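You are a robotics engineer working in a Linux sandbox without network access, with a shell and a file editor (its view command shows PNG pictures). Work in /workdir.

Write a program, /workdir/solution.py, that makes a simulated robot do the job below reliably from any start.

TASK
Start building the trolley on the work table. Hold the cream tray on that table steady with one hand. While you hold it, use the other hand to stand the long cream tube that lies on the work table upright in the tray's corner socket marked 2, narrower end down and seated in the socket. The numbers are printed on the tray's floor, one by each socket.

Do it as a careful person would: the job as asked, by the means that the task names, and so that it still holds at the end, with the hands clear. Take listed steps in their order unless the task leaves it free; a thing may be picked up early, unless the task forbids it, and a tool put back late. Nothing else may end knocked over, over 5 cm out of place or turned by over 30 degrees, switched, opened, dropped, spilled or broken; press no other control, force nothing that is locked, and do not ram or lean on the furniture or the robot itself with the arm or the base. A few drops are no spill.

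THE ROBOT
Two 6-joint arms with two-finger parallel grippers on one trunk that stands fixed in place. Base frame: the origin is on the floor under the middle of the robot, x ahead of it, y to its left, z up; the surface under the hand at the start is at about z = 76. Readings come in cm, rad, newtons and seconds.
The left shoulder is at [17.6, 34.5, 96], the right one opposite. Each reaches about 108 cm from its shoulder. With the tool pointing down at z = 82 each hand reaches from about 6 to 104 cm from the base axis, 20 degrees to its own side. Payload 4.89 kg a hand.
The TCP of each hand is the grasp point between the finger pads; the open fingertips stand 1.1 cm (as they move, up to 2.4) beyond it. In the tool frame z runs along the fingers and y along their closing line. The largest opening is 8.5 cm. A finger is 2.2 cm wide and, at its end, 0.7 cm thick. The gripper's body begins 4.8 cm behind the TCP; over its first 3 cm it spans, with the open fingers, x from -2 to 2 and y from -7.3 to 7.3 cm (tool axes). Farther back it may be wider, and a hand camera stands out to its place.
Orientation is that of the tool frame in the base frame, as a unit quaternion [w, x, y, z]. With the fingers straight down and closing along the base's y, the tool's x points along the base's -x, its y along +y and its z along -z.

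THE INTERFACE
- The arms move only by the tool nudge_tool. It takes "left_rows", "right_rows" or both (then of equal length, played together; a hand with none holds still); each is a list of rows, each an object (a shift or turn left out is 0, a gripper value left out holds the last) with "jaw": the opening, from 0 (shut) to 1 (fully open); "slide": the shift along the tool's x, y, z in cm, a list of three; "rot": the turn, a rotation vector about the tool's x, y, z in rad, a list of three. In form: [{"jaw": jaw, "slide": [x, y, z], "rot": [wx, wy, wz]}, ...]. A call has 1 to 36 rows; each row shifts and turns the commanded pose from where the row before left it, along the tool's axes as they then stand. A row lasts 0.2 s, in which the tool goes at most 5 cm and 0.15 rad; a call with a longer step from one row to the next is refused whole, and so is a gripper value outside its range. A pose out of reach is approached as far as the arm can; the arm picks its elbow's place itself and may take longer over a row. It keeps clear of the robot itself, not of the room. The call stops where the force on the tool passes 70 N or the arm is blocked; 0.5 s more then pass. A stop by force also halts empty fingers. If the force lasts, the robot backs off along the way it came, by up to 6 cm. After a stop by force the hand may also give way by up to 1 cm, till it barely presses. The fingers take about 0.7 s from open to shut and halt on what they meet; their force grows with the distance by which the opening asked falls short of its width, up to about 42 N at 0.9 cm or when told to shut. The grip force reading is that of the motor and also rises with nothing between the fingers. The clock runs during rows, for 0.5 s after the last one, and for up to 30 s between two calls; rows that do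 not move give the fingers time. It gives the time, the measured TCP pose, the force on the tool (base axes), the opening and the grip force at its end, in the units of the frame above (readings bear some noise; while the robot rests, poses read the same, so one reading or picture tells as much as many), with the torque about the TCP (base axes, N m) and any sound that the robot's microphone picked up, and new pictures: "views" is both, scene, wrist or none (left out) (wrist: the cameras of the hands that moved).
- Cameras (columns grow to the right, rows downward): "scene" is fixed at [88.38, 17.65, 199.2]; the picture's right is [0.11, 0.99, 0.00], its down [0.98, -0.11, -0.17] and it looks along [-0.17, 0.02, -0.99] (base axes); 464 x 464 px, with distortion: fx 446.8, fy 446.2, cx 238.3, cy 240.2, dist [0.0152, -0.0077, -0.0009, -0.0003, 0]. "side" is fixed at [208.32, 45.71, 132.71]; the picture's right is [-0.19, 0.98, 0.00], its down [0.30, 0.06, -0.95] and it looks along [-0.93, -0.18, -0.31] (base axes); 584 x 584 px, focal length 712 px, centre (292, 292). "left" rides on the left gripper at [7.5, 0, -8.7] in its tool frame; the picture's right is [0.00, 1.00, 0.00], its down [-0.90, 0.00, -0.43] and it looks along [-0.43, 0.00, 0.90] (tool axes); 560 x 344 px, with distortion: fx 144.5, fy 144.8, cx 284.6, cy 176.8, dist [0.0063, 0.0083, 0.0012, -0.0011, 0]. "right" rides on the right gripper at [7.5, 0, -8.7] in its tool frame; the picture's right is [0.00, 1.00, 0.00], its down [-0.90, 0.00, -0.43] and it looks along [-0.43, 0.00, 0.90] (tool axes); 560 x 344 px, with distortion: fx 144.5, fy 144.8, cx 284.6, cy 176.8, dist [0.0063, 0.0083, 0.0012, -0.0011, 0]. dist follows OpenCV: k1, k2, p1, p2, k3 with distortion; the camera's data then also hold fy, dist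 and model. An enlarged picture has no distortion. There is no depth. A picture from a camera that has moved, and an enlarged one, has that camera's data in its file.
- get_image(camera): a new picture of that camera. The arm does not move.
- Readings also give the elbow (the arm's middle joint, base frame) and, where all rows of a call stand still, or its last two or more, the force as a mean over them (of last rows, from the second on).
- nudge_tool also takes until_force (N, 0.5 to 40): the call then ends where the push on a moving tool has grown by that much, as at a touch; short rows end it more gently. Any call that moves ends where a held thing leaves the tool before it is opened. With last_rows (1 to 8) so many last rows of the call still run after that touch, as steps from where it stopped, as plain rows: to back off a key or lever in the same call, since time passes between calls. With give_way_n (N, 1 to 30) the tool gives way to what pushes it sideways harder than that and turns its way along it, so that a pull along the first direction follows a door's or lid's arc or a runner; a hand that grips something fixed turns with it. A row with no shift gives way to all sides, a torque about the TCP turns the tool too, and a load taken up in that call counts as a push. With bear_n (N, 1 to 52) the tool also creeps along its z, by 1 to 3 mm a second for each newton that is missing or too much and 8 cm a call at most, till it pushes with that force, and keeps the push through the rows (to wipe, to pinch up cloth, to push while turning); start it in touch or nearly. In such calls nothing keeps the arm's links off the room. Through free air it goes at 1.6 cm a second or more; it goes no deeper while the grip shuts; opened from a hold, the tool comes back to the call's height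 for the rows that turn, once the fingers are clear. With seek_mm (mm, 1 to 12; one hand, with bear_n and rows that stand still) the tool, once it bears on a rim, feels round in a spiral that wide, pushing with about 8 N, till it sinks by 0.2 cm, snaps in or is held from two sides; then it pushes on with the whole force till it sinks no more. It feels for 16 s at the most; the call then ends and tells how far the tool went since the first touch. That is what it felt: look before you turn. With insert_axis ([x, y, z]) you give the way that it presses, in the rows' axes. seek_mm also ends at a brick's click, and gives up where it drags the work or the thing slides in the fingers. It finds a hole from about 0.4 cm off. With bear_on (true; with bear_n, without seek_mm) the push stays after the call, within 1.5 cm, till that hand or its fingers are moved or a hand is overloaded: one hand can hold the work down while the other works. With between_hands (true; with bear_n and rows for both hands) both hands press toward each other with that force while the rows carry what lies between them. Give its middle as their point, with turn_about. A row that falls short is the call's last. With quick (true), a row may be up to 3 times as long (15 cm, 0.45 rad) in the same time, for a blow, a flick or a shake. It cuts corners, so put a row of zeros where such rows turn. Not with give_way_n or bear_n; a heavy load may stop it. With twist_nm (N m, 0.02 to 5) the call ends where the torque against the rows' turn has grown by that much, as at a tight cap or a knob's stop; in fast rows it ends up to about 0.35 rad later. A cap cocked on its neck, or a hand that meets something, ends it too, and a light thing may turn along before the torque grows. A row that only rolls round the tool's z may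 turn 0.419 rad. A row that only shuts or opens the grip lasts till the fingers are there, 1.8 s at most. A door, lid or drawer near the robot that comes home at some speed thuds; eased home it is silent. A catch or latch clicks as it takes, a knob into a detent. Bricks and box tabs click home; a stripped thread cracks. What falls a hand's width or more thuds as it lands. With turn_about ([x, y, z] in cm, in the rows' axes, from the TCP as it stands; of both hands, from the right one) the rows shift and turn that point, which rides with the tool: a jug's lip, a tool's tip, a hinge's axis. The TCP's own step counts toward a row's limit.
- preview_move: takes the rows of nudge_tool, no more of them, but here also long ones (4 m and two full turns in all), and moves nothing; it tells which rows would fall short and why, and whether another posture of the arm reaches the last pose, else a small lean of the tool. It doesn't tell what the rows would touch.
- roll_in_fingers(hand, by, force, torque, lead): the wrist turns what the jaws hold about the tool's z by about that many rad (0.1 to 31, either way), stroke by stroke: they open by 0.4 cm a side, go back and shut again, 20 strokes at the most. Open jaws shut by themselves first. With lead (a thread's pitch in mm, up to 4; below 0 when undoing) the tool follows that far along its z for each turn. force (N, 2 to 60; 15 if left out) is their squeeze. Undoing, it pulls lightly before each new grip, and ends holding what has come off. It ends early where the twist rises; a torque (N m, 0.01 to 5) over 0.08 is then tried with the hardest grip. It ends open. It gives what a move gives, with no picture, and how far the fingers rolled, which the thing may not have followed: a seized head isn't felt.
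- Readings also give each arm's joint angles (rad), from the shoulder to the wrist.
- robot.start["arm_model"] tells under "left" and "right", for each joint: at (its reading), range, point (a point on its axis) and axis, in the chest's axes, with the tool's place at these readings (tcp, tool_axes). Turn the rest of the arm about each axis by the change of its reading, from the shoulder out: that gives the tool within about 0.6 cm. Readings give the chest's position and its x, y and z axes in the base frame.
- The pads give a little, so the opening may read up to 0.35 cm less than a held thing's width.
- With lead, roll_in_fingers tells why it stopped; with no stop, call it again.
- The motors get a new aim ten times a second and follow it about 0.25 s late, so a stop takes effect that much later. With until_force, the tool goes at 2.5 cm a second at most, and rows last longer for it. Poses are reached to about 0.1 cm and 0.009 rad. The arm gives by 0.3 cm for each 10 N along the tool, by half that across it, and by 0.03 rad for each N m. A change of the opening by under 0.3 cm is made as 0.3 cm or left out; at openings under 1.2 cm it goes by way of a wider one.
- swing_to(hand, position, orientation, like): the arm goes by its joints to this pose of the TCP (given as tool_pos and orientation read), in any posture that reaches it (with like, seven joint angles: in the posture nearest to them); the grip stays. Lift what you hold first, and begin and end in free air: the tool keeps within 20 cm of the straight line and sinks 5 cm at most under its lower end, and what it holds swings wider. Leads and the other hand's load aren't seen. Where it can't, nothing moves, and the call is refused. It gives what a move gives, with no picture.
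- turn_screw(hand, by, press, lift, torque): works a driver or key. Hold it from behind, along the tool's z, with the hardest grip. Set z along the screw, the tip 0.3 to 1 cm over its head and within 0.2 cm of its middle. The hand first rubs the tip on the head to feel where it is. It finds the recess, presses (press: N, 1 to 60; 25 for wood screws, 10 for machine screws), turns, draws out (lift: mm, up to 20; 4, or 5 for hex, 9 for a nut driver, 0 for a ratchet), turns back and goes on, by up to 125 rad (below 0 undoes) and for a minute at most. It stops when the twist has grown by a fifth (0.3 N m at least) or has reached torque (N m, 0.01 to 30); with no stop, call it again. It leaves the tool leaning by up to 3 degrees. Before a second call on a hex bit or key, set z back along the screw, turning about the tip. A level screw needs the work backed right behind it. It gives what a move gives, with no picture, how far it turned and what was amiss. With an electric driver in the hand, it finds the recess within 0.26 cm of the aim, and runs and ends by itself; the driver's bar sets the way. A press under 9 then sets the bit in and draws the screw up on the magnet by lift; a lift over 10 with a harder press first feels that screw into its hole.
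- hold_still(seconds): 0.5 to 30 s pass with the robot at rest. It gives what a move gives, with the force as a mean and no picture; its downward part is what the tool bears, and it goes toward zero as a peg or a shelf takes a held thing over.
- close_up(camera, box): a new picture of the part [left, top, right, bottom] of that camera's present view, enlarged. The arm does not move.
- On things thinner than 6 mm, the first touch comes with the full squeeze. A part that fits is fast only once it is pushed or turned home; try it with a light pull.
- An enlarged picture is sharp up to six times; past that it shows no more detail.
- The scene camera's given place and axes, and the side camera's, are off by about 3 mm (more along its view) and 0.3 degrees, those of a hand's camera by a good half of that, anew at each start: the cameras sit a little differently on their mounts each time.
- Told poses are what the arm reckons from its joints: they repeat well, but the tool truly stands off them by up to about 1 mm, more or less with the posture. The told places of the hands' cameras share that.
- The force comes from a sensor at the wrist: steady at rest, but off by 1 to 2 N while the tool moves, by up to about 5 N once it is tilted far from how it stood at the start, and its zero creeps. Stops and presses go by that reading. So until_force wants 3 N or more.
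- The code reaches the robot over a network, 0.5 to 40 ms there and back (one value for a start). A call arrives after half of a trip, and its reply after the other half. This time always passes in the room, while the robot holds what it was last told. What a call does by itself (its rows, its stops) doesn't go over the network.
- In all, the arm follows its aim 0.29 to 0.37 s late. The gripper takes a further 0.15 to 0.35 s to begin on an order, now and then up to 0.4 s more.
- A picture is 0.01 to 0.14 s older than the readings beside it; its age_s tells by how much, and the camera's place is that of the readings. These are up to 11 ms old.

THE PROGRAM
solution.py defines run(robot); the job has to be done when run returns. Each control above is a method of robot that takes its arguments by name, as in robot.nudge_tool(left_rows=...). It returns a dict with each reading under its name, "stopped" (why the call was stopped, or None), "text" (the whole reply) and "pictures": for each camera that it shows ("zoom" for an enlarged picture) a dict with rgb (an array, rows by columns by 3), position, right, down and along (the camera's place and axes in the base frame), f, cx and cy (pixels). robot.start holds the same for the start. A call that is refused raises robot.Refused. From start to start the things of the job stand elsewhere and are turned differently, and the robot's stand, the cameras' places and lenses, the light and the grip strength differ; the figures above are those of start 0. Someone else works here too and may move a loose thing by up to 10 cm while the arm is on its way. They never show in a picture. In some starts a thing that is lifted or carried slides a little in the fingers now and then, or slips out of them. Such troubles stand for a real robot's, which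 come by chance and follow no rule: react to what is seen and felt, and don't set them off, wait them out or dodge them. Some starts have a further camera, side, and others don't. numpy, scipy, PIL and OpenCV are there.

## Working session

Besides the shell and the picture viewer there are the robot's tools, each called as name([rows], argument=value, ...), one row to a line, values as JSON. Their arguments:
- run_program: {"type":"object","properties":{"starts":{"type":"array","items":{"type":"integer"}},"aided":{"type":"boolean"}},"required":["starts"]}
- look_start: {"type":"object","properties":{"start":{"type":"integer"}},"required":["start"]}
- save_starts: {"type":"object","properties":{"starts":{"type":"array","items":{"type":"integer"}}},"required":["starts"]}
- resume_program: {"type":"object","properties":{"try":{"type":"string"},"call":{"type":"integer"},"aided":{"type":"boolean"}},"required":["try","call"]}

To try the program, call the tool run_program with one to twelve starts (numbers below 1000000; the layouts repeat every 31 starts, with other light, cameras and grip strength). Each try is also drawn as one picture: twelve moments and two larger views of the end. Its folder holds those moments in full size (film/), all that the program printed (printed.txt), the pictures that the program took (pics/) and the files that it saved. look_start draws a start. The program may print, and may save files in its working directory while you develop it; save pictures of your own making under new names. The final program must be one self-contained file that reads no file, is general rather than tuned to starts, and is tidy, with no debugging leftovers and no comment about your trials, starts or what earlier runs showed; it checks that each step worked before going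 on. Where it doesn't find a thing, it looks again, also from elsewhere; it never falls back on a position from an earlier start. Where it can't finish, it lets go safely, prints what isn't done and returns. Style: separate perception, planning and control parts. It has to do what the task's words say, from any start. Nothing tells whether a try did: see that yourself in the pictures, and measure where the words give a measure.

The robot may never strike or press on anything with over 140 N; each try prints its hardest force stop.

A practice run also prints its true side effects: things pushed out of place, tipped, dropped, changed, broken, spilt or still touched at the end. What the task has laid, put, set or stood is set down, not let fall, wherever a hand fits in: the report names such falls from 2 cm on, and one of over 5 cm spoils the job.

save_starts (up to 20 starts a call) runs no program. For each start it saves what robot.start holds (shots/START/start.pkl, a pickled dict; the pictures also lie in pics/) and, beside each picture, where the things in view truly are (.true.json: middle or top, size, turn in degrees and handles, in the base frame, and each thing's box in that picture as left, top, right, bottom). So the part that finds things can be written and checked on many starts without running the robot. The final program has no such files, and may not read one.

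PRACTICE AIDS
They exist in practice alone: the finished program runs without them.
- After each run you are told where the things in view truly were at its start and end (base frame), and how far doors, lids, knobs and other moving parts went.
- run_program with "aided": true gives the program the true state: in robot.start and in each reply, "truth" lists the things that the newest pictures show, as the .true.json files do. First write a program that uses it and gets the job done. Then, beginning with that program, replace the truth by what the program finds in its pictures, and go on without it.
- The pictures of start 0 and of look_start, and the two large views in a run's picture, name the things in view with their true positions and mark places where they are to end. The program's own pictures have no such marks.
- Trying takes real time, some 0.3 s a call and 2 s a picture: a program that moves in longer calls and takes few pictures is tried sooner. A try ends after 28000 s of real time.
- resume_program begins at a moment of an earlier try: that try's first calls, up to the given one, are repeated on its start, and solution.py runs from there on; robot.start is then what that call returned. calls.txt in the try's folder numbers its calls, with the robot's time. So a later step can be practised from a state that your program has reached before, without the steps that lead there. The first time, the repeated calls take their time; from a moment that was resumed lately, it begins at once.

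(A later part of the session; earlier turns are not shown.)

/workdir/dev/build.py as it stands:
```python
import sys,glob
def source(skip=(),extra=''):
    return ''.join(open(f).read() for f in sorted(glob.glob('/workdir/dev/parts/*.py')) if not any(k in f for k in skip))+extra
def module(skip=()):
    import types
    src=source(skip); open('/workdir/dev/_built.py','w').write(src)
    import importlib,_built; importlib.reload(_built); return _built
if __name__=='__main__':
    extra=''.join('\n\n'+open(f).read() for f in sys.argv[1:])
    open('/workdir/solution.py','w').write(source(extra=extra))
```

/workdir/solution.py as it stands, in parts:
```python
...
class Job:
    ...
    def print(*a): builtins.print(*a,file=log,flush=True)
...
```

```bash
cd /workdir/dev; for s in 403 404 406 408 412; do echo == $s; grep -B22 "tip isn't seen" /workdir/runs/062_start$s/log.txt | grep -v '#' | cut -c1-170 | tail -19; done
```

```text
== 403
Trouble: the tube's tip isn't seen from the left hand.
--
    | t=342.9 left n=23 [75.95, 6.98, 91.05] F=[0.4, 2.5, 0.6] w=8.51 g=0.0 
      refine -> Fit(Tube([77.24 19.02 82.94],[0.058 0.987 0.152]) body=20/20:0.27 spigot=6/12:0.75 collar=0/0:2.00 tip=10/11:0.30 butt=0/0:2.00)
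    tube_under -> Tube([77.23 19.01 83.17],[0.058 0.986 0.158])
    | t=346.7 left n=11 [76.57, 7.03, 85.76] F=[-0.6, 2.2, 0.5] w=8.51 g=0.1 
      refine -> Fit(Tube([77.2  19.17 82.8 ],[0.056 0.988 0.141]) body=21/22:0.27 spigot=9/12:0.63 collar=0/0:2.00 tip=10/11:0.34 butt=0/0:2.00)
    tube_under -> Tube([77.2  19.13 83.17],[0.056 0.986 0.158])
    | t=349.4 left n=7 [76.49, 7.16, 82.25] F=[0.2, 2.9, 0.7] w=8.51 g=0.0 
      refine -> Fit(Tube([77.24 19.14 82.94],[0.06  0.986 0.154]) body=22/24:0.30 spigot=11/12:0.62 collar=0/0:2.00 tip=9/11:0.46 butt=0/0:2.00)
    tube_under -> Tube([77.24 19.13 83.17],[0.06  0.986 0.158])
    | t=351.5 left n=3 [76.49, 7.16, 82.28] F=[0.1, 2.5, 1.2] w=3.44 g=37.1 
    | t=353.6 left n=7 [76.49, 7.14, 91.24] F=[-0.4, 2.5, -0.5] w=3.44 g=36.9 
  measure_held 
      refine -> Fit(Tube([77.08 18.77 92.06],[0.063 0.996 0.065]) body=14/22:0.95 spigot=12/12:0.33 collar=0/0:2.00 tip=5/11:1.25 butt=0/0:2.00)
      refine -> Fit(Tube([77.1  18.62 92.21],[0.069 0.995 0.067]) body=19/22:0.53 spigot=12/12:0.22 collar=0/0:2.00 tip=7/11:0.88 butt=0/0:2.00)
      refine -> Fit(Tube([77.08 18.79 92.06],[0.064 0.996 0.056]) body=15/22:0.92 spigot=12/12:0.33 collar=0/0:2.00 tip=5/11:1.31 butt=0/0:2.00)
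    tube_in -> None
Trouble: the tube's tip isn't seen from the left hand.
== 404
    | t=258.0 left n=7 [74.88, 16.66, 91.1] F=[-0.9, 0.1, -0.5] w=3.44 g=25.5 
  measure_held 
      refine -> Fit(Tube([86.32 20.92 86.47],[ 0.897  0.334 -0.288]) body=24/26:0.50 spigot=12/12:0.21 collar=0/0:2.00 tip=4/11:1.36 butt=0/0:2.00)
      refine -> Fit(Tube([86.13 20.78 86.82],[ 0.906  0.331 -0.263]) body=26/26:0.20 spigot=9/12:0.80 collar=0/0:2.00 tip=0/11:2.00 butt=0/0:2.00)
      refine -> Fit(Tube([86.5  20.99 86.45],[ 0.898  0.334 -0.287]) body=25/26:0.43 spigot=12/12:0.21 collar=0/0:2.00 tip=0/11:2.00 butt=0/0:2.00)
      refine -> Fit(Tube([85.54 20.61 86.88],[ 0.904  0.334 -0.266]) body=22/24:0.38 spigot=7/12:1.10 collar=0/0:2.00 tip=0/11:2.00 butt=0/0:2.00)
    tube_in -> Tube([ 9.9  -0.03  8.51],[ 0.802 -0.002  0.597])
  carry Pose([84.3  30.59 88.66],z=[-0.29  0.34 -0.89])
    | t=265.3 left n=22 [84.3, 30.54, 88.71] F=[-0.2, -1.7, -2.0] w=3.44 g=25.6 
  | t=269.2 left n=16 [79.33, 36.37, 96.57] F=[-0.3, 1.7, 1.1] w=3.44 g=25.3 
  | t=271.6 left n=9 [95.87, 24.03, 96.85] F=[-0.9, 2.4, 3.0] w=3.52 g=13.4 
  measure_held 
      refine -> Fit(Tube([98.19 22.54 83.72],[ 0.161 -0.111 -0.981]) body=16/28:0.96 spigot=0/12:1.92 collar=0/0:2.00 tip=0/2:2.00 butt=0/0:2.00)
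      refine -> Fit(Tube([96.89 23.91 82.58],[ 0.11  -0.041 -0.993]) body=20/30:0.86 spigot=12/12:0.26 collar=0/0:2.00 tip=1/6:1.57 butt=0/0:2.00)
      refine -> Fit(Tube([96.91 23.87 82.72],[ 0.114 -0.047 -0.992]) body=16/30:1.14 spigot=12/12:0.23 collar=0/0:2.00 tip=2/6:1.46 butt=0/0:2.00)
    tube_in -> None
Trouble: the tube's tip isn't seen from the left hand.
== 406
      refine -> Fit(Tube([ 54.32 -10.25  77.75],[-0.384 -0.908 -0.169]) body=24/24:0.08 spigot=12/12:0.17 collar=0/0:2.00 tip=11/11:0.13 butt=0/0:2.00)
    tube_under -> Tube([ 54.3  -10.29  77.8 ],[-0.385 -0.91  -0.153])
    | t=243.4 left n=3 [58.88, 0.47, 80.64] F=[0.2, -0.1, -0.4] w=3.43 g=27.8 
    | t=245.5 left n=7 [58.88, 0.48, 89.62] F=[0.1, 0.0, -2.1] w=3.43 g=27.1 
  measure_held 
      refine -> Fit(Tube([ 54.47 -10.33  86.78],[-0.379 -0.911 -0.165]) body=24/24:0.09 spigot=12/12:0.14 collar=0/0:2.00 tip=11/11:0.17 butt=0/0:2.00)
    tube_in -> Tube([ 9.82 -0.15  6.93],[ 0.857 -0.006  0.516])
  carry Pose([83.59 42.59 88.44],z=[-0.35 -0.1  -0.93])
    | t=250.7 left n=7 [72.52, -3.4, 86.19] F=[-0.2, -0.8, -2.6] w=3.43 g=28.1 
    | t=253.0 left n=8 [78.97, 13.47, 86.04] F=[-0.2, -0.6, -2.3] w=3.43 g=27.7 
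    | t=256.1 left n=12 [83.48, 42.64, 88.29] F=[-0.2, -0.4, -2.1] w=3.43 g=28.2 
  | t=260.0 left n=16 [77.32, 40.74, 95.54] F=[-2.1, 2.0, 2.1] w=3.43 g=27.9 
  | t=262.2 left n=8 [81.75, 55.09, 96.06] F=[-2.9, 1.4, 2.3] w=3.49 g=27.4 
  measure_held 
      refine -> Fit(Tube([81.15 58.06 84.21],[-0.23   0.187 -0.955]) body=19/24:0.66 spigot=6/12:1.12 collar=0/0:2.00 tip=1/11:1.82 butt=0/0:2.00)
      refine -> Fit(Tube([79.89 58.67 81.2 ],[-0.275  0.187 -0.943]) body=25/34:0.82 spigot=12/12:0.27 collar=0/0:2.00 tip=3/4:0.85 butt=0/0:2.00)
      refine -> Fit(Tube([79.95 58.69 81.15],[-0.282  0.184 -0.942]) body=20/34:1.15 spigot=12/12:0.26 collar=0/0:2.00 tip=3/5:0.63 butt=0/0:2.00)
    tube_in -> None
Trouble: the tube's tip isn't seen from the left hand.
== 408
      refine -> Fit(Tube([73.89 23.74 78.54],[-0.487  0.866 -0.113]) body=24/24:0.12 spigot=12/12:0.13 collar=0/0:2.00 tip=8/11:0.74 butt=0/0:2.00)
    tube_under -> Tube([73.89 23.74 78.88],[-0.487  0.866 -0.114])
    | t=431.0 left n=3 [79.66, 13.51, 81.25] F=[0.1, -0.9, 1.6] w=3.48 g=31.4 
    | t=432.9 left n=6 [79.68, 13.43, 90.19] F=[-0.2, -0.2, -0.2] w=3.48 g=30.4 
  measure_held 
      refine -> Fit(Tube([73.41 24.15 86.43],[-0.487  0.854 -0.185]) body=26/26:0.40 spigot=12/12:0.53 collar=0/0:2.00 tip=11/11:0.27 butt=0/0:2.00)
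      refine -> Fit(Tube([73.85 23.38 86.49],[-0.482  0.846 -0.228]) body=21/24:0.62 spigot=6/12:1.21 collar=0/0:2.00 tip=0/11:2.00 butt=0/0:2.00)
    tube_in -> Tube([ 9.88 -0.18  8.41],[ 0.827 -0.004  0.562])
  carry Pose([80.88 19.2  89.12],z=[-0.15  0.38 -0.91])
    | t=434.9 left n=4 [80.82, 19.21, 89.15] F=[0.3, -1.0, 0.7] w=3.48 g=30.3 
  | t=438.9 left n=16 [78.01, 26.55, 96.52] F=[-2.4, -0.6, 1.3] w=3.44 g=30.9 
  | t=441.4 left n=9 [85.66, 8.77, 96.48] F=[-2.3, -0.1, -1.6] w=3.44 g=30.5 
  measure_held 
      refine -> Fit(Tube([86.82  7.19 82.75],[ 0.032  0.051 -0.998]) body=28/30:0.26 spigot=0/4:2.00 collar=0/0:2.00 tip=0/0:2.00 butt=0/0:2.00)
      refine -> Fit(Tube([86.37  8.09 83.48],[-0.019  0.159 -0.987]) body=24/28:0.56 spigot=9/12:0.61 collar=0/0:2.00 tip=0/11:2.00 butt=0/0:2.00)
      refine -> Fit(Tube([86.41  7.99 83.33],[-0.017  0.147 -0.989]) body=22/28:0.67 spigot=6/12:1.14 collar=0/0:2.00 tip=1/11:1.82 butt=0/0:2.00)
    tube_in -> None
Trouble: the tube's tip isn't seen from the left hand.
== 412
    | t=164.3 right n=33 [75.23, 20.37, 92.79] F=[0.5, -0.3, -1.2] w=5.04 g=0.0 
      refine -> Fit(Tube([87.23 15.82 85.22],[ 0.905 -0.368  0.212]) body=16/20:0.52 spigot=12/12:0.12 collar=0/0:2.00 tip=8/11:0.76 butt=0/0:2.00)
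    tube_under -> Tube([87.2  15.83 85.35],[ 0.904 -0.367  0.22 ])
    | t=168.1 right n=12 [76.13, 20.25, 87.24] F=[0.7, 0.0, -0.2] w=5.04 g=0.0 
      refine -> Fit(Tube([87.09 15.85 85.62],[ 0.905 -0.363  0.221]) body=19/21:0.44 spigot=9/12:0.91 collar=0/0:2.00 tip=9/11:0.54 butt=0/0:2.00)
    tube_under -> Tube([87.1  15.85 85.35],[ 0.905 -0.363  0.22 ])
    | t=171.1 right n=8 [76.08, 20.27, 83.66] F=[1.0, -0.1, 0.1] w=5.04 g=0.1 
      refine -> Fit(Tube([86.99 15.83 85.76],[ 0.902 -0.372  0.219]) body=23/24:0.40 spigot=9/12:0.69 collar=0/0:2.00 tip=5/11:1.17 butt=0/0:2.00)
    tube_under -> Tube([86.99 15.83 85.35],[ 0.902 -0.372  0.22 ])
    | t=172.9 right n=3 [76.07, 20.28, 83.63] F=[1.1, 0.0, 0.6] w=3.44 g=25.5 
    | t=175.1 right n=7 [76.1, 20.26, 92.69] F=[0.9, 0.0, -1.0] w=3.44 g=26.2 
  measure_held 
      refine -> Fit(Tube([86.91 15.91 95.01],[ 0.9   -0.368  0.235]) body=23/24:0.23 spigot=7/12:0.70 collar=0/0:2.00 tip=4/11:1.38 butt=0/0:2.00)
      refine -> Fit(Tube([88.25 15.17 96.83],[ 0.852 -0.368  0.371]) body=22/28:0.65 spigot=5/12:1.25 collar=0/0:2.00 tip=6/11:1.09 butt=0/0:2.00)
      refine -> Fit(Tube([88.15 15.18 96.95],[ 0.833 -0.368  0.414]) body=20/29:0.85 spigot=4/12:1.36 collar=0/0:2.00 tip=3/11:1.41 butt=0/0:2.00)
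    tube_in -> None
Trouble: the tube's tip isn't seen from the right hand.
```

```bash
cd /workdir/dev; grep -A45 "tip isn't seen" /workdir/runs/062_start412/log.txt | grep -v 'refine' | cut -c1-170; cat /workdir/runs/062_start412/printed.txt | tail -20; ls /workdir/runs/062_start412
```

```text
Trouble: the tube's tip isn't seen from the right hand.
withdraw 
  | t=178.4 right n=3 [76.09, 20.27, 92.7] F=[0.9, 0.2, -1.0] w=3.44 g=26.1 
  put_back 
    # pic 36 scene f=350
      # pic 37 scene f=749
    find_tray -> Tray([102.04  20.6 ],66.5,s=[72.54 15.42])
    lay Tube([ 90.38 -10.28  77.76],[ 0.966 -0.259  0.   ])
      carry Pose([74.93 -6.14 87.76],z=[ 0.48 -0.13 -0.87])
        | t=184.4 right n=11 [74.82, -6.14, 87.79] F=[0.5, 0.3, -0.7] w=3.44 g=25.7 
      | t=188.5 right n=17 [74.83, -6.11, 79.55] F=[0.9, -0.2, 0.7] w=3.44 g=26.1 
      | t=190.4 right n=6 [74.97, -6.14, 78.58] F=[0.3, -0.2, 3.6] w=3.44 g=26.2 
      | t=192.5 right n=3 [74.97, -6.14, 78.58] F=[0.4, -0.1, 0.1] w=5.04 g=0.0 
  | t=194.4 right n=6 [74.87, -6.13, 87.3] F=[0.3, -0.3, -0.2] w=5.04 g=0.0 
  | t=201.4 right n=31 [41.54, -62.18, 107.84] F=[0.5, 0.0, -0.5] w=5.04 g=0.1 
survey 
  # pic 38 scene f=350
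    # pic 39 scene f=749
  find_tray -> Tray([102.04  20.6 ],66.5,s=[72.53 15.42])
    # pic 40 scene f=1270
  find_tube -> (Tube([85.75 -9.24 77.76],[ 0.965 -0.263  0.   ]), Room)
  withdraw 
stand Roles(right,34,0.98) Grip(12.0,30,1,8.5)
  take right Grip(12.0,30,1,8.5)
    | t=208.3 right n=3 [41.56, -62.18, 107.83] F=[0.6, 0.3, -0.5] w=8.51 g=0.0 
    | t=215.2 right n=31 [74.22, -6.1, 87.86] F=[0.5, -0.3, -0.4] w=8.51 g=0.1 
      # pic 41 right f=415
    tube_under -> Tube([86.36 -8.99 77.76],[ 0.966 -0.259  0.   ])
    | t=219.0 right n=12 [74.74, -5.89, 82.35] F=[0.9, -0.1, 0.1] w=8.51 g=0.1 
      # pic 42 right f=314
    tube_under -> Tube([86.36 -8.99 77.76],[ 0.966 -0.258  0.   ])
    | t=222.0 right n=8 [74.74, -5.87, 78.75] F=[0.2, 0.2, 0.1] w=8.51 g=0.1 
      # pic 43 right f=246
    tube_under -> Tube([86.36 -8.98 77.76],[ 0.966 -0.258  0.   ])
    | t=224.0 right n=3 [74.79, -5.87, 78.73] F=[0.6, 0.2, 0.0] w=3.48 g=25.7 
    | t=226.1 right n=7 [74.78, -5.86, 87.7] F=[0.5, -0.3, -1.0] w=3.48 g=26.0 
STAGED out=11.3 at [74.8  0.4 95.1] h=[-0.33 -0.75 -0.57]
STAGED out=-1.5 at [79.8 12.1 95. ] h=[-0.33 -0.75 -0.57]
STAGED out=1.0 at [73.3 23.8 85.2] h=[ 0.92 -0.4   0.  ]
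calls.txt
film
film.png
log.txt
pics
printed.txt
solution.py
```

```bash
cd /workdir/dev; for s in 412 414; do echo == $s; grep -B9 -A16 "tilted_under" /workdir/runs/062_start$s/log.txt | grep -v '#' | cut -c1-170 ; done;  grep -B6 -A14 "no longer" /workdir/runs/062_start408/log.txt | grep -v '#' | cut -c1-170
```

```text
== 412
stand Roles(right,34,0.98) Grip(12.0,30,1,8.5)
  take right Grip(12.0,30,1,8.5)
    | t=131.8 right n=3 [41.67, -62.02, 108.07] F=[0.5, 0.3, -0.2] w=8.51 g=0.0 
    | t=139.2 right n=33 [75.26, 20.28, 92.29] F=[0.4, -0.2, -0.7] w=8.51 g=0.0 
      refine -> Fit(Tube([87.15 15.82 85.34],[ 0.906 -0.368  0.209]) body=14/20:0.77 spigot=12/12:0.16 collar=0/0:2.00 tip=10/11:0.49 butt=0/0:2.00)
    tube_under -> None
      refine -> Fit(Tube([84.9  13.89 91.72],[ 0.803 -0.359  0.476]) body=9/21:1.20 spigot=6/12:1.23 collar=0/0:2.00 tip=4/11:1.47 butt=0/0:2.00)
    tilted_under -> Tube([84.9  13.89 91.72],[ 0.803 -0.359  0.476])
      refine -> Fit(Tube([86.01 13.67 92.4 ],[ 0.815 -0.331  0.476]) body=7/25:1.52 spigot=3/12:1.47 collar=0/0:2.00 tip=1/11:1.82 butt=0/0:2.00)
    tube_under -> None
Trouble: the tube is no longer where it was seen.
withdraw 
  | t=149.1 right n=33 [41.16, -61.92, 107.93] F=[0.8, 0.2, 0.0] w=8.51 g=0.0 
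survey 
    refine -> Fit(Tray([102.04  20.6 ],66.5,s=[131.54  25.77]) ring=58/80:0.80 wall=125/128:0.28)
  find_tray -> Tray([102.04  20.6 ],66.5,s=[72.54 15.42])
    refine -> Fit(Tube([53.24 29.24 78.06],[-0.913  0.369 -0.172]) body=85/88:0.29 spigot=0/12:2.00 collar=10/12:0.56 tip=1/11:1.86 butt=3/11:1.35)
    refine -> Fit(Tube([54.65 28.7  78.1 ],[-0.913  0.37  -0.174]) body=88/88:0.18 spigot=5/12:1.32 collar=1/12:1.85 tip=0/11:2.00 butt=8/11:0.75)
    refine -> Fit(Tube([55.4  28.54 77.18],[-0.897  0.372 -0.239]) body=87/88:0.17 spigot=0/12:2.00 collar=2/12:1.83 tip=11/11:0.20 butt=8/11:0.67)
    refine -> Fit(Tube([87.11 15.56 84.27],[ 0.913 -0.369  0.175]) body=85/88:0.25 spigot=0/12:2.00 collar=12/12:0.33 tip=0/1:2.00 butt=11/11:0.22)
== 414
  withdraw 
take left Grip(17.0,30,-1,8.5)
  | t=191.9 left n=3 [41.31, 61.95, 107.89] F=[0.2, 0.2, -0.6] w=8.52 g=0.0 
  | t=198.0 left n=27 [77.97, 17.16, 92.04] F=[-0.9, 1.6, 0.4] w=8.52 g=0.0 
    refine -> Fit(Tube([65.07  5.13 82.07],[-0.722 -0.692  0.001]) body=37/38:0.18 spigot=0/0:2.00 collar=6/12:1.32 tip=0/0:2.00 butt=5/11:1.09)
  tube_under -> None
    refine -> Fit(Tube([66.9   6.98 81.49],[-0.726 -0.681  0.092]) body=33/44:0.67 spigot=0/0:2.00 collar=6/12:1.01 tip=0/0:2.00 butt=3/11:1.47)
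  tilted_under -> Tube([66.9   6.98 81.49],[-0.726 -0.681  0.092])
    refine -> Fit(Tube([66.98  6.89 81.52],[-0.724 -0.684  0.092]) body=21/44:1.11 spigot=0/0:2.00 collar=6/12:1.46 tip=0/0:2.00 butt=5/11:1.19)
  tube_under -> None
Trouble: the tube is no longer where it was seen.
withdraw 
  | t=206.1 left n=27 [41.28, 61.99, 107.56] F=[0.0, 0.0, -0.2] w=8.52 g=0.1 
survey 
    refine -> Fit(Tray([90.75 41.48],133.9,s=[97.31 70.7 ]) ring=20/40:1.12 wall=47/57:0.37)
  find_tray -> Tray([90.75 41.48],133.9,s=[84.19 12.25])
    refine -> Fit(Tube([88.36 27.53 85.42],[0.688 0.691 0.223]) body=88/88:0.21 spigot=0/12:1.93 collar=0/12:1.55 tip=0/11:2.00 butt=11/11:0.11)
    refine -> Fit(Tube([88.37 27.54 85.37],[0.688 0.691 0.221]) body=88/88:0.21 spigot=0/12:1.93 collar=0/12:1.55 tip=0/11:2.00 butt=11/11:0.11)
    refine -> Fit(Tube([89.97 28.79 83.22],[0.714 0.696 0.075]) body=88/88:0.07 spigot=0/12:2.00 collar=0/12:1.97 tip=6/11:1.14 butt=11/11:0.25)
    refine -> Fit(Tube([64.86  3.94 77.87],[-0.689 -0.691 -0.217]) body=88/88:0.20 spigot=12/12:0.58 collar=12/12:0.56 tip=11/11:0.35 butt=0/11:2.00)
--
    refine -> Fit(Tube([65.06  5.11 82.12],[-0.724 -0.69   0.002]) body=30/30:0.12 spigot=0/0:2.00 collar=11/12:0.48 tip=0/0:2.00 butt=6/11:1.03)
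  tube_under -> Tube([65.06  5.11 82.06],[-0.724 -0.69   0.   ])
  | t=224.7 left n=12 [79.55, 19.03, 86.58] F=[0.3, 0.7, 0.9] w=8.52 g=0.0 
    refine -> Fit(Tube([63.73  3.9  82.1 ],[-0.723 -0.691  0.   ]) body=24/24:0.12 spigot=0/0:2.00 collar=9/12:0.53 tip=0/0:2.00 butt=0/11:2.00)
  tube_under -> None
    refine -> Fit(Tube([66.33  6.14 80.7 ],[-0.723 -0.69   0.017]) body=16/34:1.12 spigot=0/0:2.00 collar=6/12:0.88 tip=0/0:2.00 butt=4/11:1.35)
  tilted_under -> Tube([66.33  6.14 80.7 ],[-0.723 -0.69   0.017])
    refine -> Fit(Tube([67.04  6.5  79.76],[-0.721 -0.693  0.017]) body=18/36:1.17 spigot=0/0:2.00 collar=6/12:1.14 tip=0/0:2.00 butt=5/11:1.29)
  tube_under -> None
Trouble: the tube is no longer where it was seen.
withdraw 
  | t=227.9 left n=1 [79.54, 19.05, 87.52] F=[-0.3, 1.3, -0.5] w=8.52 g=0.1 
  | t=234.0 left n=27 [41.74, 62.24, 108.03] F=[0.4, 0.8, 0.2] w=8.52 g=0.1 
survey 
    refine -> Fit(Tray([90.75 41.48],133.9,s=[97.31 70.7 ]) ring=20/40:1.12 wall=47/57:0.37)
  find_tray -> Tray([90.75 41.48],133.9,s=[84.19 12.25])
    refine -> Fit(Tube([88.36 27.53 85.42],[0.688 0.691 0.223]) body=88/88:0.21 spigot=0/12:1.92 collar=0/12:1.54 tip=0/11:2.00 butt=11/11:0.11)
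    refine -> Fit(Tube([88.37 27.53 85.37],[0.688 0.691 0.221]) body=88/88:0.20 spigot=0/12:1.93 collar=0/12:1.54 tip=0/11:2.00 butt=11/11:0.11)
    refine -> Fit(Tube([89.96 28.79 83.23],[0.714 0.696 0.075]) body=88/88:0.07 spigot=0/12:2.00 collar=0/12:1.98 tip=6/11:1.14 butt=11/11:0.26)
      refine -> Fit(Tube([74.49  6.8  83.15],[0.022 0.989 0.144]) body=20/22:0.48 spigot=12/12:0.16 collar=0/0:2.00 tip=6/11:1.05 butt=0/0:2.00)
    tube_under -> Tube([74.49  6.75 83.35],[0.022 0.986 0.163])
    | t=93.8 right n=7 [74.26, -5.22, 82.44] F=[0.6, -0.5, 0.3] w=8.52 g=0.0 
      refine -> Fit(Tube([74.44  6.73 83.32],[0.016 0.987 0.159]) body=16/23:0.60 spigot=10/12:0.73 collar=0/0:2.00 tip=5/11:1.17 butt=0/0:2.00)
    tube_under -> None
Trouble: the tube is no longer where it was seen.
withdraw 
  | t=95.5 right n=4 [74.25, -5.31, 87.46] F=[0.7, -0.5, -0.1] w=8.52 g=0.0 
  | t=100.4 right n=21 [41.48, -62.03, 107.7] F=[0.1, 0.3, 0.1] w=8.52 g=0.0 
survey 
    refine -> Fit(Tray([75.43 25.18],177.9,s=[59.86 50.77]) ring=61/80:0.75 wall=60/128:1.10)
  find_tray -> Tray([75.43 25.18],177.9,s=[91.  -0.4])
    refine -> Fit(Tube([74.25  6.69 83.26],[0.02  0.985 0.17 ]) body=87/88:0.07 spigot=9/12:0.64 collar=12/12:0.02 tip=11/11:0.21 butt=11/11:0.18)
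    refine -> Fit(Tube([74.27  6.68 83.33],[0.021 0.985 0.173]) body=88/88:0.06 spigot=9/12:0.63 collar=12/12:0.02 tip=11/11:0.16 butt=11/11:0.11)
    refine -> Fit(Tube([74.27  6.68 83.33],[0.021 0.985 0.173]) body=88/88:0.06 spigot=9/12:0.63 collar=12/12:0.02 tip=11/11:0.16 butt=11/11:0.11)
    refine -> Fit(Tube([ 73.59 -26.88  77.57],[-0.02  -0.985 -0.169]) body=88/88:0.06 spigot=0/12:2.00 collar=0/12:2.00 tip=11/11:0.11 butt=10/11:0.36)
    refine -> Fit(Tube([ 73.57 -26.95  77.48],[-0.017 -0.987 -0.157]) body=88/88:0.10 spigot=0/12:2.00 collar=0/12:1.98 tip=11/11:0.14 butt=10/11:0.36)
--
      refine -> Fit(Tube([74.5   6.81 83.13],[0.022 0.988 0.15 ]) body=19/20:0.40 spigot=12/12:0.16 collar=0/0:2.00 tip=8/11:0.80 butt=0/0:2.00)
    tube_under -> Tube([74.5   6.78 83.35],[0.022 0.986 0.163])
    | t=116.8 right n=11 [74.17, -5.15, 85.88] F=[1.1, -0.6, 0.5] w=5.04 g=0.0 
      refine -> Fit(Tube([74.42  6.5  83.54],[0.013 0.983 0.181]) body=13/20:0.71 spigot=12/12:0.19 collar=0/0:2.00 tip=6/11:1.02 butt=0/0:2.00)
    tube_under -> None
Trouble: the tube is no longer where it was seen.
withdraw 
  | t=118.6 right n=2 [74.15, -5.17, 87.48] F=[0.8, -0.5, 0.2] w=5.04 g=0.1 
  | t=123.6 right n=21 [41.44, -61.89, 108.11] F=[-0.1, -0.1, 0.0] w=5.04 g=0.1 
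survey 
    refine -> Fit(Tray([75.43 25.18],177.9,s=[59.86 50.77]) ring=61/80:0.76 wall=60/128:1.09)
  find_tray -> Tray([75.43 25.18],177.9,s=[91.   -0.41])
    refine -> Fit(Tube([74.25  6.69 83.26],[0.02  0.985 0.17 ]) body=87/88:0.07 spigot=9/12:0.64 collar=12/12:0.02 tip=11/11:0.21 butt=11/11:0.18)
    refine -> Fit(Tube([74.27  6.68 83.33],[0.021 0.985 0.173]) body=88/88:0.06 spigot=9/12:0.62 collar=12/12:0.02 tip=11/11:0.17 butt=11/11:0.11)
    refine -> Fit(Tube([74.27  6.68 83.33],[0.021 0.985 0.173]) body=88/88:0.06 spigot=9/12:0.62 collar=12/12:0.02 tip=11/11:0.17 butt=11/11:0.11)
    refine -> Fit(Tube([ 73.59 -26.88  77.57],[-0.02  -0.985 -0.169]) body=88/88:0.05 spigot=0/12:2.00 collar=0/12:2.00 tip=11/11:0.10 butt=10/11:0.36)
    refine -> Fit(Tube([ 73.57 -26.95  77.48],[-0.017 -0.987 -0.157]) body=88/88:0.10 spigot=0/12:2.00 collar=0/12:1.98 tip=11/11:0.14 butt=10/11:0.37)
```

```bash
cd /workdir/dev; python build.py; awk 'length>100' /workdir/solution.py; python - <<'EOF'
import ast,re,collections
s=open('/workdir/solution.py').read(); t=ast.parse(s)
names=collections.Counter(re.findall(r'[A-Za-z_][A-Za-z_0-9]*',s))
defs=[]
for n in ast.walk(t):
    if isinstance(n,(ast.FunctionDef,ast.ClassDef)): defs.append(n.name)
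    if isinstance(n,ast.Assign):
        for x in n.targets:
            for y in ast.walk(x):
                if isinstance(y,ast.Name): defs.append(y.id)
print('used once:',[d for d in set(defs) if names[d]<2])
for f in ast.walk(t):
    if isinstance(f,ast.FunctionDef):
        used={y.id for y in ast.walk(f) if isinstance(y,ast.Name) and isinstance(y.ctx,ast.Load)}
        st={y.id for y in ast.walk(f) if isinstance(y,ast.Name) and isinstance(y.ctx,ast.Store)}|{a.arg for a in f.args.args}
        un=st-used-{'self','_'}
        if un: print(f.name,un)
print(len(s.split('\n')))
EOF
grep -n -i -E 'open\(|truth|start [0-9]|trial|debug|earlier|layout' /workdir/solution.py; md5sum /workdir/solution.py; cp /workdir/solution.py final_063.py; cp -r parts parts_063
```

```text
used once: ['__matmul__']
edges {'eye'}
2048
542:        def misses(trial):
543:            moved = view.lens.project(outline.edges(trial, view.eye)[0])[0]
546:        def residuals(trial):
547:            miss = misses(trial) / (0.3 * width)
549:            return np.r_[pulls, (trial - start) / spreads]
820a2a5b3e455a100f36f97a5c5540ed  /workdir/solution.py
```

run_program(starts=[620,621,622,623,624,625,626,627,628,629,630,631])

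```text
start 620: the program ran to its end; ended at 175 s after 76 calls; force stops 0; side effects: none; picture: runs/063_start620/film.png
truly, at the start (base frame, cm): base tray middle [93.0, 37.2, 78.3], turned -6.0 degrees; trolley post middle [70.2, -15.1, 77.7], turned -124.0 degrees; base tray socket number 2 top [106.8, 10.6, 78.5], turned -6.0 degrees
truly, at the end (base frame, cm): base tray middle [92.8, 37.0, 78.3], turned -6.0 degrees; trolley post middle [106.8, 10.5, 95.5], turned -54.0 degrees; base tray socket number 2 top [106.8, 10.5, 78.5], turned -6.0 degrees
Trouble: the left hand was stopped: stopped in row 7 (left hand): the held thing left the tool; the commanded pose is now the measured one.
The tube stands seated in socket 2.

start 621: the program ran to its end; ended at 140 s after 58 calls; force stops 0; side effects: none; picture: runs/063_start621/film.png
truly, at the start (base frame, cm): base tray middle [80.2, 36.0, 78.3], turned 20.0 degrees; trolley post middle [75.2, -15.1, 77.7], turned -124.0 degrees; base tray socket number 2 top [104.4, 18.3, 78.5], turned 20.0 degrees
truly, at the end (base frame, cm): base tray middle [80.1, 36.0, 78.3], turned 20.0 degrees; trolley post middle [104.2, 18.2, 95.5], turned -58.0 degrees; base tray socket number 2 top [104.2, 18.2, 78.5], turned 20.0 degrees
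The tube stands seated in socket 2.

start 622: the program ran to its end; ended at 254 s after 120 calls; force stops 0; side effects: none; picture: runs/063_start622/film.png
truly, at the start (base frame, cm): base tray middle [79.3, 32.5, 78.3], turned 163.0 degrees; trolley post middle [80.2, -20.1, 77.7], turned -124.0 degrees; base tray socket number 2 top [70.7, 61.2, 78.5], turned 163.0 degrees
truly, at the end (base frame, cm): base tray middle [79.3, 32.4, 78.3], turned 163.0 degrees; trolley post middle [70.6, 61.1, 95.5], turned 50.0 degrees; base tray socket number 2 top [70.6, 61.1, 78.5], turned 163.0 degrees
Trouble: the right hand was stopped: stopped in row 6 (right hand): the held thing left the tool; the commanded pose is now the measured one.
Trouble: the left hand didn't arrive: stopped in row 6 (left hand): the held thing left the tool; the commanded pose is now the measured one.
Trouble: the left hand didn't arrive: stopped in row 10 (left hand): the held thing left the tool; the commanded pose is now the measured one.
The tube stands seated in socket 2.

start 623: the program ran to its end; ended at 139 s after 58 calls; force stops 0; side effects: none; picture: runs/063_start623/film.png
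truly, at the start (base frame, cm): base tray middle [87.2, 34.8, 78.3], turned 159.0 degrees; trolley post middle [75.2, -10.1, 77.7], turned -124.0 degrees; base tray socket number 2 top [80.7, 64.0, 78.5], turned 159.0 degrees
truly, at the end (base frame, cm): base tray middle [87.1, 34.7, 78.3], turned 159.0 degrees; trolley post middle [80.4, 63.9, 95.5], turned 6.0 degrees; base tray socket number 2 top [80.4, 63.9, 78.5], turned 159.0 degrees
The tube stands seated in socket 2.

start 624: the program ran to its end; ended at 447 s after 221 calls; force stops 0; side effects: none; picture: runs/063_start624/film.png
truly, at the start (base frame, cm): base tray middle [79.9, 42.0, 78.3], turned 50.0 degrees; trolley post middle [70.2, -15.1, 77.7], turned -124.0 degrees; base tray socket number 2 top [109.6, 38.3, 78.5], turned 50.0 degrees
truly, at the end (base frame, cm): base tray middle [80.3, 41.9, 78.3], turned 49.0 degrees; trolley post middle [110.0, 38.1, 95.5], turned 151.0 degrees; base tray socket number 2 top [110.0, 38.1, 78.5], turned 49.0 degrees
Trouble: the right hand didn't arrive: stopped in row 6 (right hand): the held thing left the tool; the commanded pose is now the measured one.
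Trouble: the left hand didn't arrive: stopped in row 10 (left hand): the held thing left the tool; the commanded pose is now the measured one.
Trouble: the left hand was stopped: stopped in row 7 (left hand): the held thing left the tool; the commanded pose is now the measured one.
Trouble: the left hand was stopped: stopped in row 7 (left hand): the held thing left the tool; the commanded pose is now the measured one.
Trouble: the left hand was stopped: stopped in row 7 (left hand): the held thing left the tool; the commanded pose is now the measured one.
Trouble: the tube's tip isn't seen from the left hand.
Trouble: the left hand was stopped: stopped in row 7 (left hand): the held thing left the tool; the commanded pose is now the measured one.
Trouble: the left hand was stopped: stopped in row 6 (left hand): the held thing left the tool; the commanded pose is now the measured one.
Trouble: the left hand didn't arrive: stopped in row 12 (left hand): the held thing left the tool; the commanded pose is now the measured one.
Trouble: the left hand didn't arrive: stopped in row 7 (left hand): the held thing left the tool; the commanded pose is now the measured one.
The tube stands seated in socket 2.

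start 625: the program ran to its end; ended at 110 s after 52 calls; force stops 0; side effects: none; picture: runs/063_start625/film.png
truly, at the start (base frame, cm): base tray middle [75.4, 25.1, 78.3], turned -2.0 degrees; trolley post middle [60.2, -20.1, 77.7], turned -124.0 degrees; base tray socket number 2 top [91.2, -0.4, 78.5], turned -2.0 degrees
truly, at the end (base frame, cm): base tray middle [75.4, 25.1, 78.3], turned -2.0 degrees; trolley post middle [91.1, -0.5, 95.5], turned 61.0 degrees; base tray socket number 2 top [91.1, -0.5, 78.5], turned -2.0 degrees
Trouble: the tube is no longer where it was seen.
The tube stands seated in socket 2.

start 626: the program ran to its end; ended at 140 s after 61 calls; force stops 0; side effects: none; picture: runs/063_start626/film.png
truly, at the start (base frame, cm): base tray middle [79.3, 36.5, 78.3], turned 41.0 degrees; trolley post middle [75.2, -15.1, 77.7], turned -124.0 degrees; base tray socket number 2 top [108.2, 28.6, 78.5], turned 41.0 degrees
truly, at the end (base frame, cm): base tray middle [79.4, 36.2, 78.3], turned 42.0 degrees; trolley post middle [108.3, 28.5, 95.5], turned -30.0 degrees; base tray socket number 2 top [108.3, 28.5, 78.5], turned 42.0 degrees
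The tube stands seated in socket 2.

start 627: the program ran to its end; ended at 305 s after 151 calls; force stops 0; side effects: none; picture: runs/063_start627/film.png
truly, at the start (base frame, cm): base tray middle [92.9, 43.5, 78.3], turned -129.0 degrees; trolley post middle [75.2, -10.1, 77.7], turned -124.0 degrees; base tray socket number 2 top [63.1, 46.5, 78.5], turned -129.0 degrees
truly, at the end (base frame, cm): base tray middle [92.4, 44.0, 78.3], turned -129.0 degrees; trolley post middle [62.6, 46.9, 95.5], turned 12.0 degrees; base tray socket number 2 top [62.6, 46.9, 78.5], turned -129.0 degrees
Trouble: the tube is no longer where it was seen.
Trouble: the left hand was stopped: stopped in row 7 (left hand): the held thing left the tool; the commanded pose is now the measured one.
Trouble: the left hand didn't arrive: stopped in row 9 (left hand): the held thing left the tool; the commanded pose is now the measured one.
Trouble: the left hand was stopped: stopped in row 7 (left hand): the held thing left the tool; the commanded pose is now the measured one.
The tube stands seated in socket 2.

start 628: the program ran to its end; ended at 461 s after 233 calls; force stops 0; side effects: none; picture: runs/063_start628/film.png
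truly, at the start (base frame, cm): base tray middle [80.5, 39.8, 78.3], turned 122.0 degrees; trolley post middle [80.2, -15.1, 77.7], turned -124.0 degrees; base tray socket number 2 top [92.8, 67.1, 78.5], turned 122.0 degrees
truly, at the end (base frame, cm): base tray middle [80.6, 39.8, 78.3], turned 122.0 degrees; trolley post middle [93.1, 67.0, 95.5], turned 17.0 degrees; base tray socket number 2 top [93.1, 67.0, 78.5], turned 122.0 degrees
Trouble: the right hand was stopped: stopped in row 6 (right hand): the held thing left the tool; the commanded pose is now the measured one.
Trouble: the right hand was stopped: stopped in row 6 (right hand): the held thing left the tool; the commanded pose is now the measured one.
Trouble: the right hand didn't arrive: stopped in row 13 (right hand): the held thing left the tool; the commanded pose is now the measured one.
Trouble: the right hand was stopped: stopped in row 6 (right hand): the held thing left the tool; the commanded pose is now the measured one.
Trouble: the right hand was stopped: stopped in row 5 (right hand): the held thing left the tool; the commanded pose is now the measured one.
Trouble: the left hand didn't arrive: stopped in row 17 (left hand): the held thing left the tool; the commanded pose is now the measured one.
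Trouble: the left hand was stopped: stopped in row 7 (left hand): the held thing left the tool; the commanded pose is now the measured one.
Trouble: the tube's tip isn't seen from the left hand.
Trouble: the left hand was stopped: stopped in row 6 (left hand): the held thing left the tool; the commanded pose is now the measured one.
Trouble: the left hand was stopped: stopped in row 7 (left hand): the held thing left the tool; the commanded pose is now the measured one.
Trouble: the left hand was stopped: stopped in row 5 (left hand): the held thing left the tool; the commanded pose is now the measured one.
The tube stands seated in socket 2.

start 629: the program ran to its end; ended at 301 s after 138 calls; force stops 0; side effects: none; picture: runs/063_start629/film.png
truly, at the start (base frame, cm): base tray middle [102.5, 20.8, 78.3], turned -113.0 degrees; trolley post middle [75.2, -20.1, 77.7], turned -124.0 degrees; base tray socket number 2 top [73.0, 15.5, 78.5], turned -113.0 degrees
truly, at the end (base frame, cm): base tray middle [102.3, 20.9, 78.3], turned -113.0 degrees; trolley post middle [72.8, 15.6, 95.5], turned 78.0 degrees; base tray socket number 2 top [72.8, 15.6, 78.5], turned -113.0 degrees
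Trouble: the tube is no longer where it was seen.
Trouble: the right hand didn't arrive: stopped in row 9 (right hand): the held thing left the tool; the commanded pose is now the measured one.
Trouble: the tube is no longer where it was seen.
Trouble: the tube is no longer where it was seen.
Trouble: the right hand was stopped: stopped in row 7 (right hand): the held thing left the tool; the commanded pose is now the measured one.
Trouble: the right hand was stopped: stopped in row 7 (right hand): the held thing left the tool; the commanded pose is now the measured one.
The tube stands seated in socket 2.

start 630: the program ran to its end; ended at 141 s after 63 calls; force stops 0; side effects: none; picture: runs/063_start630/film.png
truly, at the start (base frame, cm): base tray middle [66.7, 20.5, 78.3], turned 74.0 degrees; trolley post middle [50.2, -30.1, 77.7], turned -124.0 degrees; base tray socket number 2 top [95.3, 29.3, 78.5], turned 74.0 degrees
truly, at the end (base frame, cm): base tray middle [66.7, 20.5, 78.3], turned 74.0 degrees; trolley post middle [95.4, 29.2, 95.5], turned -26.0 degrees; base tray socket number 2 top [95.4, 29.2, 78.5], turned 74.0 degrees
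The tube stands seated in socket 2.

start 631: the program ran to its end; ended at 230 s after 114 calls; force stops 0; side effects: none; picture: runs/063_start631/film.png
truly, at the start (base frame, cm): base tray middle [90.3, 41.1, 78.3], turned -47.0 degrees; trolley post middle [75.2, -15.1, 77.7], turned -124.0 degrees; base tray socket number 2 top [83.5, 11.9, 78.5], turned -47.0 degrees
truly, at the end (base frame, cm): base tray middle [90.0, 41.3, 78.3], turned -47.0 degrees; trolley post middle [83.1, 12.1, 95.5], turned 10.0 degrees; base tray socket number 2 top [83.1, 12.1, 78.5], turned -47.0 degrees
Trouble: the tube is no longer where it was seen.
Trouble: the right hand didn't arrive: stopped in row 7 (right hand): the held thing left the tool; the commanded pose is now the measured one.
Trouble: the right hand was stopped: stopped in row 6 (right hand): the held thing left the tool; the commanded pose is now the measured one.
Trouble: the right hand was stopped: stopped in row 6 (right hand): the held thing left the tool; the commanded pose is now the measured one.
Trouble: the right hand was stopped: stopped in row 7 (right hand): the held thing left the tool; the commanded pose is now the measured one.
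The tube stands seated in socket 2.
```

run_program(starts=[632,633,634,635,636,637,638,639,640,641,642,643])

```text
start 632: the program ran to its end; ended at 87 s after 41 calls; force stops 0; side effects: none; picture: runs/064_start632/film.png
truly, at the start (base frame, cm): base tray middle [75.8, 35.6, 78.3], turned -65.0 degrees; trolley post middle [75.2, -15.1, 77.7], turned -124.0 degrees; base tray socket number 2 top [59.9, 10.2, 78.5], turned -65.0 degrees
truly, at the end (base frame, cm): base tray middle [75.7, 35.7, 78.3], turned -66.0 degrees; trolley post middle [59.8, 10.3, 95.5], turned 27.0 degrees; base tray socket number 2 top [59.8, 10.3, 78.5], turned -66.0 degrees
The tube stands seated in socket 2.

start 633: the program ran to its end; ended at 321 s after 145 calls; force stops 0; side effects: none; picture: runs/064_start633/film.png
truly, at the start (base frame, cm): base tray middle [74.5, 30.5, 78.3], turned -159.0 degrees; trolley post middle [70.2, -15.1, 77.7], turned -124.0 degrees; base tray socket number 2 top [50.3, 48.1, 78.5], turned -159.0 degrees
truly, at the end (base frame, cm): base tray middle [74.3, 30.4, 78.3], turned -160.0 degrees; trolley post middle [50.1, 48.1, 95.5], turned 40.0 degrees; base tray socket number 2 top [50.1, 48.1, 78.5], turned -160.0 degrees
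Trouble: the tube is no longer where it was seen.
Trouble: the right hand didn't arrive: stopped in row 29 (right hand): the held thing left the tool; the commanded pose is now the measured one.
Trouble: the left hand was stopped: stopped in row 7 (left hand): the held thing left the tool; the commanded pose is now the measured one.
Trouble: the left hand was stopped: stopped in row 5 (left hand): the held thing left the tool; the commanded pose is now the measured one.
Trouble: the left hand was stopped: stopped in row 7 (left hand): the held thing left the tool; the commanded pose is now the measured one.
Trouble: the left hand was stopped: stopped in row 7 (left hand): the held thing left the tool; the commanded pose is now the measured one.
Trouble: the left hand was stopped: stopped in row 6 (left hand): the held thing left the tool; the commanded pose is now the measured one.
The tube stands seated in socket 2.

start 634: the program ran to its end; ended at 235 s after 116 calls; force stops 0; side effects: none; picture: runs/064_start634/film.png
truly, at the start (base frame, cm): base tray middle [65.9, 18.8, 78.3], turned 76.0 degrees; trolley post middle [50.2, -30.1, 77.7], turned -124.0 degrees; base tray socket number 2 top [94.1, 28.8, 78.5], turned 76.0 degrees
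truly, at the end (base frame, cm): base tray middle [65.8, 18.6, 78.3], turned 76.0 degrees; trolley post middle [94.0, 28.7, 95.5], turned -11.0 degrees; base tray socket number 2 top [94.0, 28.7, 78.5], turned 76.0 degrees
Trouble: the tube is no longer where it was seen.
Trouble: the right hand was stopped: stopped in row 7 (right hand): the held thing left the tool; the commanded pose is now the measured one.
Trouble: the right hand was stopped: stopped in row 5 (right hand): the held thing left the tool; the commanded pose is now the measured one.
Trouble: the left jaws read 2.8 cm, not the tube's width.
The tube stands seated in socket 2.

start 635: the program ran to its end; ended at 132 s after 58 calls; force stops 0; side effects: none; picture: runs/064_start635/film.png
truly, at the start (base frame, cm): base tray middle [63.5, 16.4, 78.3], turned 100.0 degrees; trolley post middle [50.2, -30.1, 77.7], turned -124.0 degrees; base tray socket number 2 top [85.3, 37.0, 78.5], turned 100.0 degrees
truly, at the end (base frame, cm): base tray middle [63.5, 16.2, 78.3], turned 100.0 degrees; trolley post middle [85.2, 36.9, 95.5], turned -5.0 degrees; base tray socket number 2 top [85.2, 36.9, 78.5], turned 100.0 degrees
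The tube stands seated in socket 2.

start 636: the program ran to its end; ended at 86 s after 40 calls; force stops 0; side effects: none; picture: runs/064_start636/film.png
truly, at the start (base frame, cm): base tray middle [72.5, 27.2, 78.3], turned 14.0 degrees; trolley post middle [50.2, -20.1, 77.7], turned -124.0 degrees; base tray socket number 2 top [94.7, 7.1, 78.5], turned 14.0 degrees
truly, at the end (base frame, cm): base tray middle [72.3, 27.6, 78.3], turned 14.0 degrees; trolley post middle [94.5, 7.5, 95.5], turned 20.0 degrees; base tray socket number 2 top [94.5, 7.5, 78.5], turned 14.0 degrees
The tube stands seated in socket 2.

start 637: the program ran to its end; ended at 265 s after 125 calls; force stops 0; side effects: none; picture: runs/064_start637/film.png
truly, at the start (base frame, cm): base tray middle [78.5, 46.1, 78.3], turned 33.0 degrees; trolley post middle [75.2, -10.1, 77.7], turned -124.0 degrees; base tray socket number 2 top [105.9, 34.0, 78.5], turned 33.0 degrees
truly, at the end (base frame, cm): base tray middle [78.5, 46.1, 78.3], turned 33.0 degrees; trolley post middle [105.9, 34.0, 95.5], turned -53.0 degrees; base tray socket number 2 top [105.9, 34.0, 78.5], turned 33.0 degrees
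Trouble: the right hand was stopped: stopped in row 7 (right hand): the held thing left the tool; the commanded pose is now the measured one.
Trouble: the left hand was stopped: stopped in row 6 (left hand): the held thing left the tool; the commanded pose is now the measured one.
Trouble: the left hand didn't arrive: stopped in row 8 (left hand): the held thing left the tool; the commanded pose is now the measured one.
Trouble: the left jaws read 2.6 cm, not the tube's width.
The tube stands seated in socket 2.

start 638: the program ran to its end; ended at 143 s after 61 calls; force stops 0; side effects: none; picture: runs/064_start638/film.png
truly, at the start (base frame, cm): base tray middle [84.2, 24.4, 78.3], turned 100.0 degrees; trolley post middle [80.2, -20.1, 77.7], turned -124.0 degrees; base tray socket number 2 top [105.9, 45.1, 78.5], turned 100.0 degrees
truly, at the end (base frame, cm): base tray middle [84.1, 24.4, 78.3], turned 100.0 degrees; trolley post middle [105.8, 45.1, 95.5], turned -1.0 degrees; base tray socket number 2 top [105.8, 45.1, 78.5], turned 100.0 degrees
The tube stands seated in socket 2.

start 639: the program ran to its end; ended at 139 s after 58 calls; force stops 0; side effects: none; picture: runs/064_start639/film.png
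truly, at the start (base frame, cm): base tray middle [94.5, 38.7, 78.3], turned 153.0 degrees; trolley post middle [80.2, -15.1, 77.7], turned -124.0 degrees; base tray socket number 2 top [91.0, 68.4, 78.5], turned 153.0 degrees
truly, at the end (base frame, cm): base tray middle [94.3, 38.5, 78.3], turned 154.0 degrees; trolley post middle [90.7, 68.2, 95.5], turned 8.0 degrees; base tray socket number 2 top [90.7, 68.2, 78.5], turned 154.0 degrees
The tube stands seated in socket 2.

start 640: the program ran to its end; ended at 87 s after 41 calls; force stops 0; side effects: none; picture: runs/064_start640/film.png
truly, at the start (base frame, cm): base tray middle [87.9, 31.5, 78.3], turned -40.0 degrees; trolley post middle [80.2, -15.1, 77.7], turned -124.0 degrees; base tray socket number 2 top [84.6, 1.7, 78.5], turned -40.0 degrees
truly, at the end (base frame, cm): base tray middle [87.8, 31.5, 78.3], turned -40.0 degrees; trolley post middle [84.4, 1.7, 95.5], turned 28.0 degrees; base tray socket number 2 top [84.4, 1.7, 78.5], turned -40.0 degrees
The tube stands seated in socket 2.

start 641: the program ran to its end; ended at 158 s after 69 calls; force stops 0; side effects: none; picture: runs/064_start641/film.png
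truly, at the start (base frame, cm): base tray middle [73.8, 10.7, 78.3], turned 77.0 degrees; trolley post middle [50.2, -30.1, 77.7], turned -124.0 degrees; base tray socket number 2 top [101.9, 21.0, 78.5], turned 77.0 degrees
truly, at the end (base frame, cm): base tray middle [73.7, 10.6, 78.3], turned 77.0 degrees; trolley post middle [101.8, 21.0, 95.5], turned -19.0 degrees; base tray socket number 2 top [101.8, 21.0, 78.5], turned 77.0 degrees
Trouble: the tube is no longer where it was seen.
The tube stands seated in socket 2.

start 642: the program ran to its end; ended at 174 s after 77 calls; force stops 0; side effects: none; picture: runs/064_start642/film.png
truly, at the start (base frame, cm): base tray middle [87.6, 34.6, 78.3], turned 145.0 degrees; trolley post middle [75.2, -15.1, 77.7], turned -124.0 degrees; base tray socket number 2 top [88.4, 64.5, 78.5], turned 145.0 degrees
truly, at the end (base frame, cm): base tray middle [87.4, 34.4, 78.3], turned 145.0 degrees; trolley post middle [88.1, 64.4, 95.5], turned 6.0 degrees; base tray socket number 2 top [88.1, 64.4, 78.5], turned 145.0 degrees
Trouble: the left hand didn't arrive: stopped in row 5 (left hand): the held thing left the tool; the commanded pose is now the measured one.
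The tube stands seated in socket 2.

start 643: the program ran to its end; ended at 221 s after 114 calls; force stops 0; side effects: none; picture: runs/064_start643/film.png
truly, at the start (base frame, cm): base tray middle [84.4, 26.1, 78.3], turned 3.0 degrees; trolley post middle [75.2, -20.1, 77.7], turned -124.0 degrees; base tray socket number 2 top [102.0, 1.9, 78.5], turned 3.0 degrees
truly, at the end (base frame, cm): base tray middle [84.5, 26.1, 78.3], turned 3.0 degrees; trolley post middle [102.1, 1.9, 95.5], turned -22.0 degrees; base tray socket number 2 top [102.1, 1.9, 78.5], turned 3.0 degrees
Trouble: the right hand didn't arrive: stopped in row 12 (right hand): the held thing left the tool; the commanded pose is now the measured one.
Trouble: the right hand was stopped: stopped in row 7 (right hand): the held thing left the tool; the commanded pose is now the measured one.
Trouble: the right hand didn't arrive: stopped in row 6 (right hand): the held thing left the tool; the commanded pose is now the measured one.
Trouble: the right hand didn't arrive: stopped in row 7 (right hand): the held thing left the tool; the commanded pose is now the measured one.
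The tube stands seated in socket 2.
```

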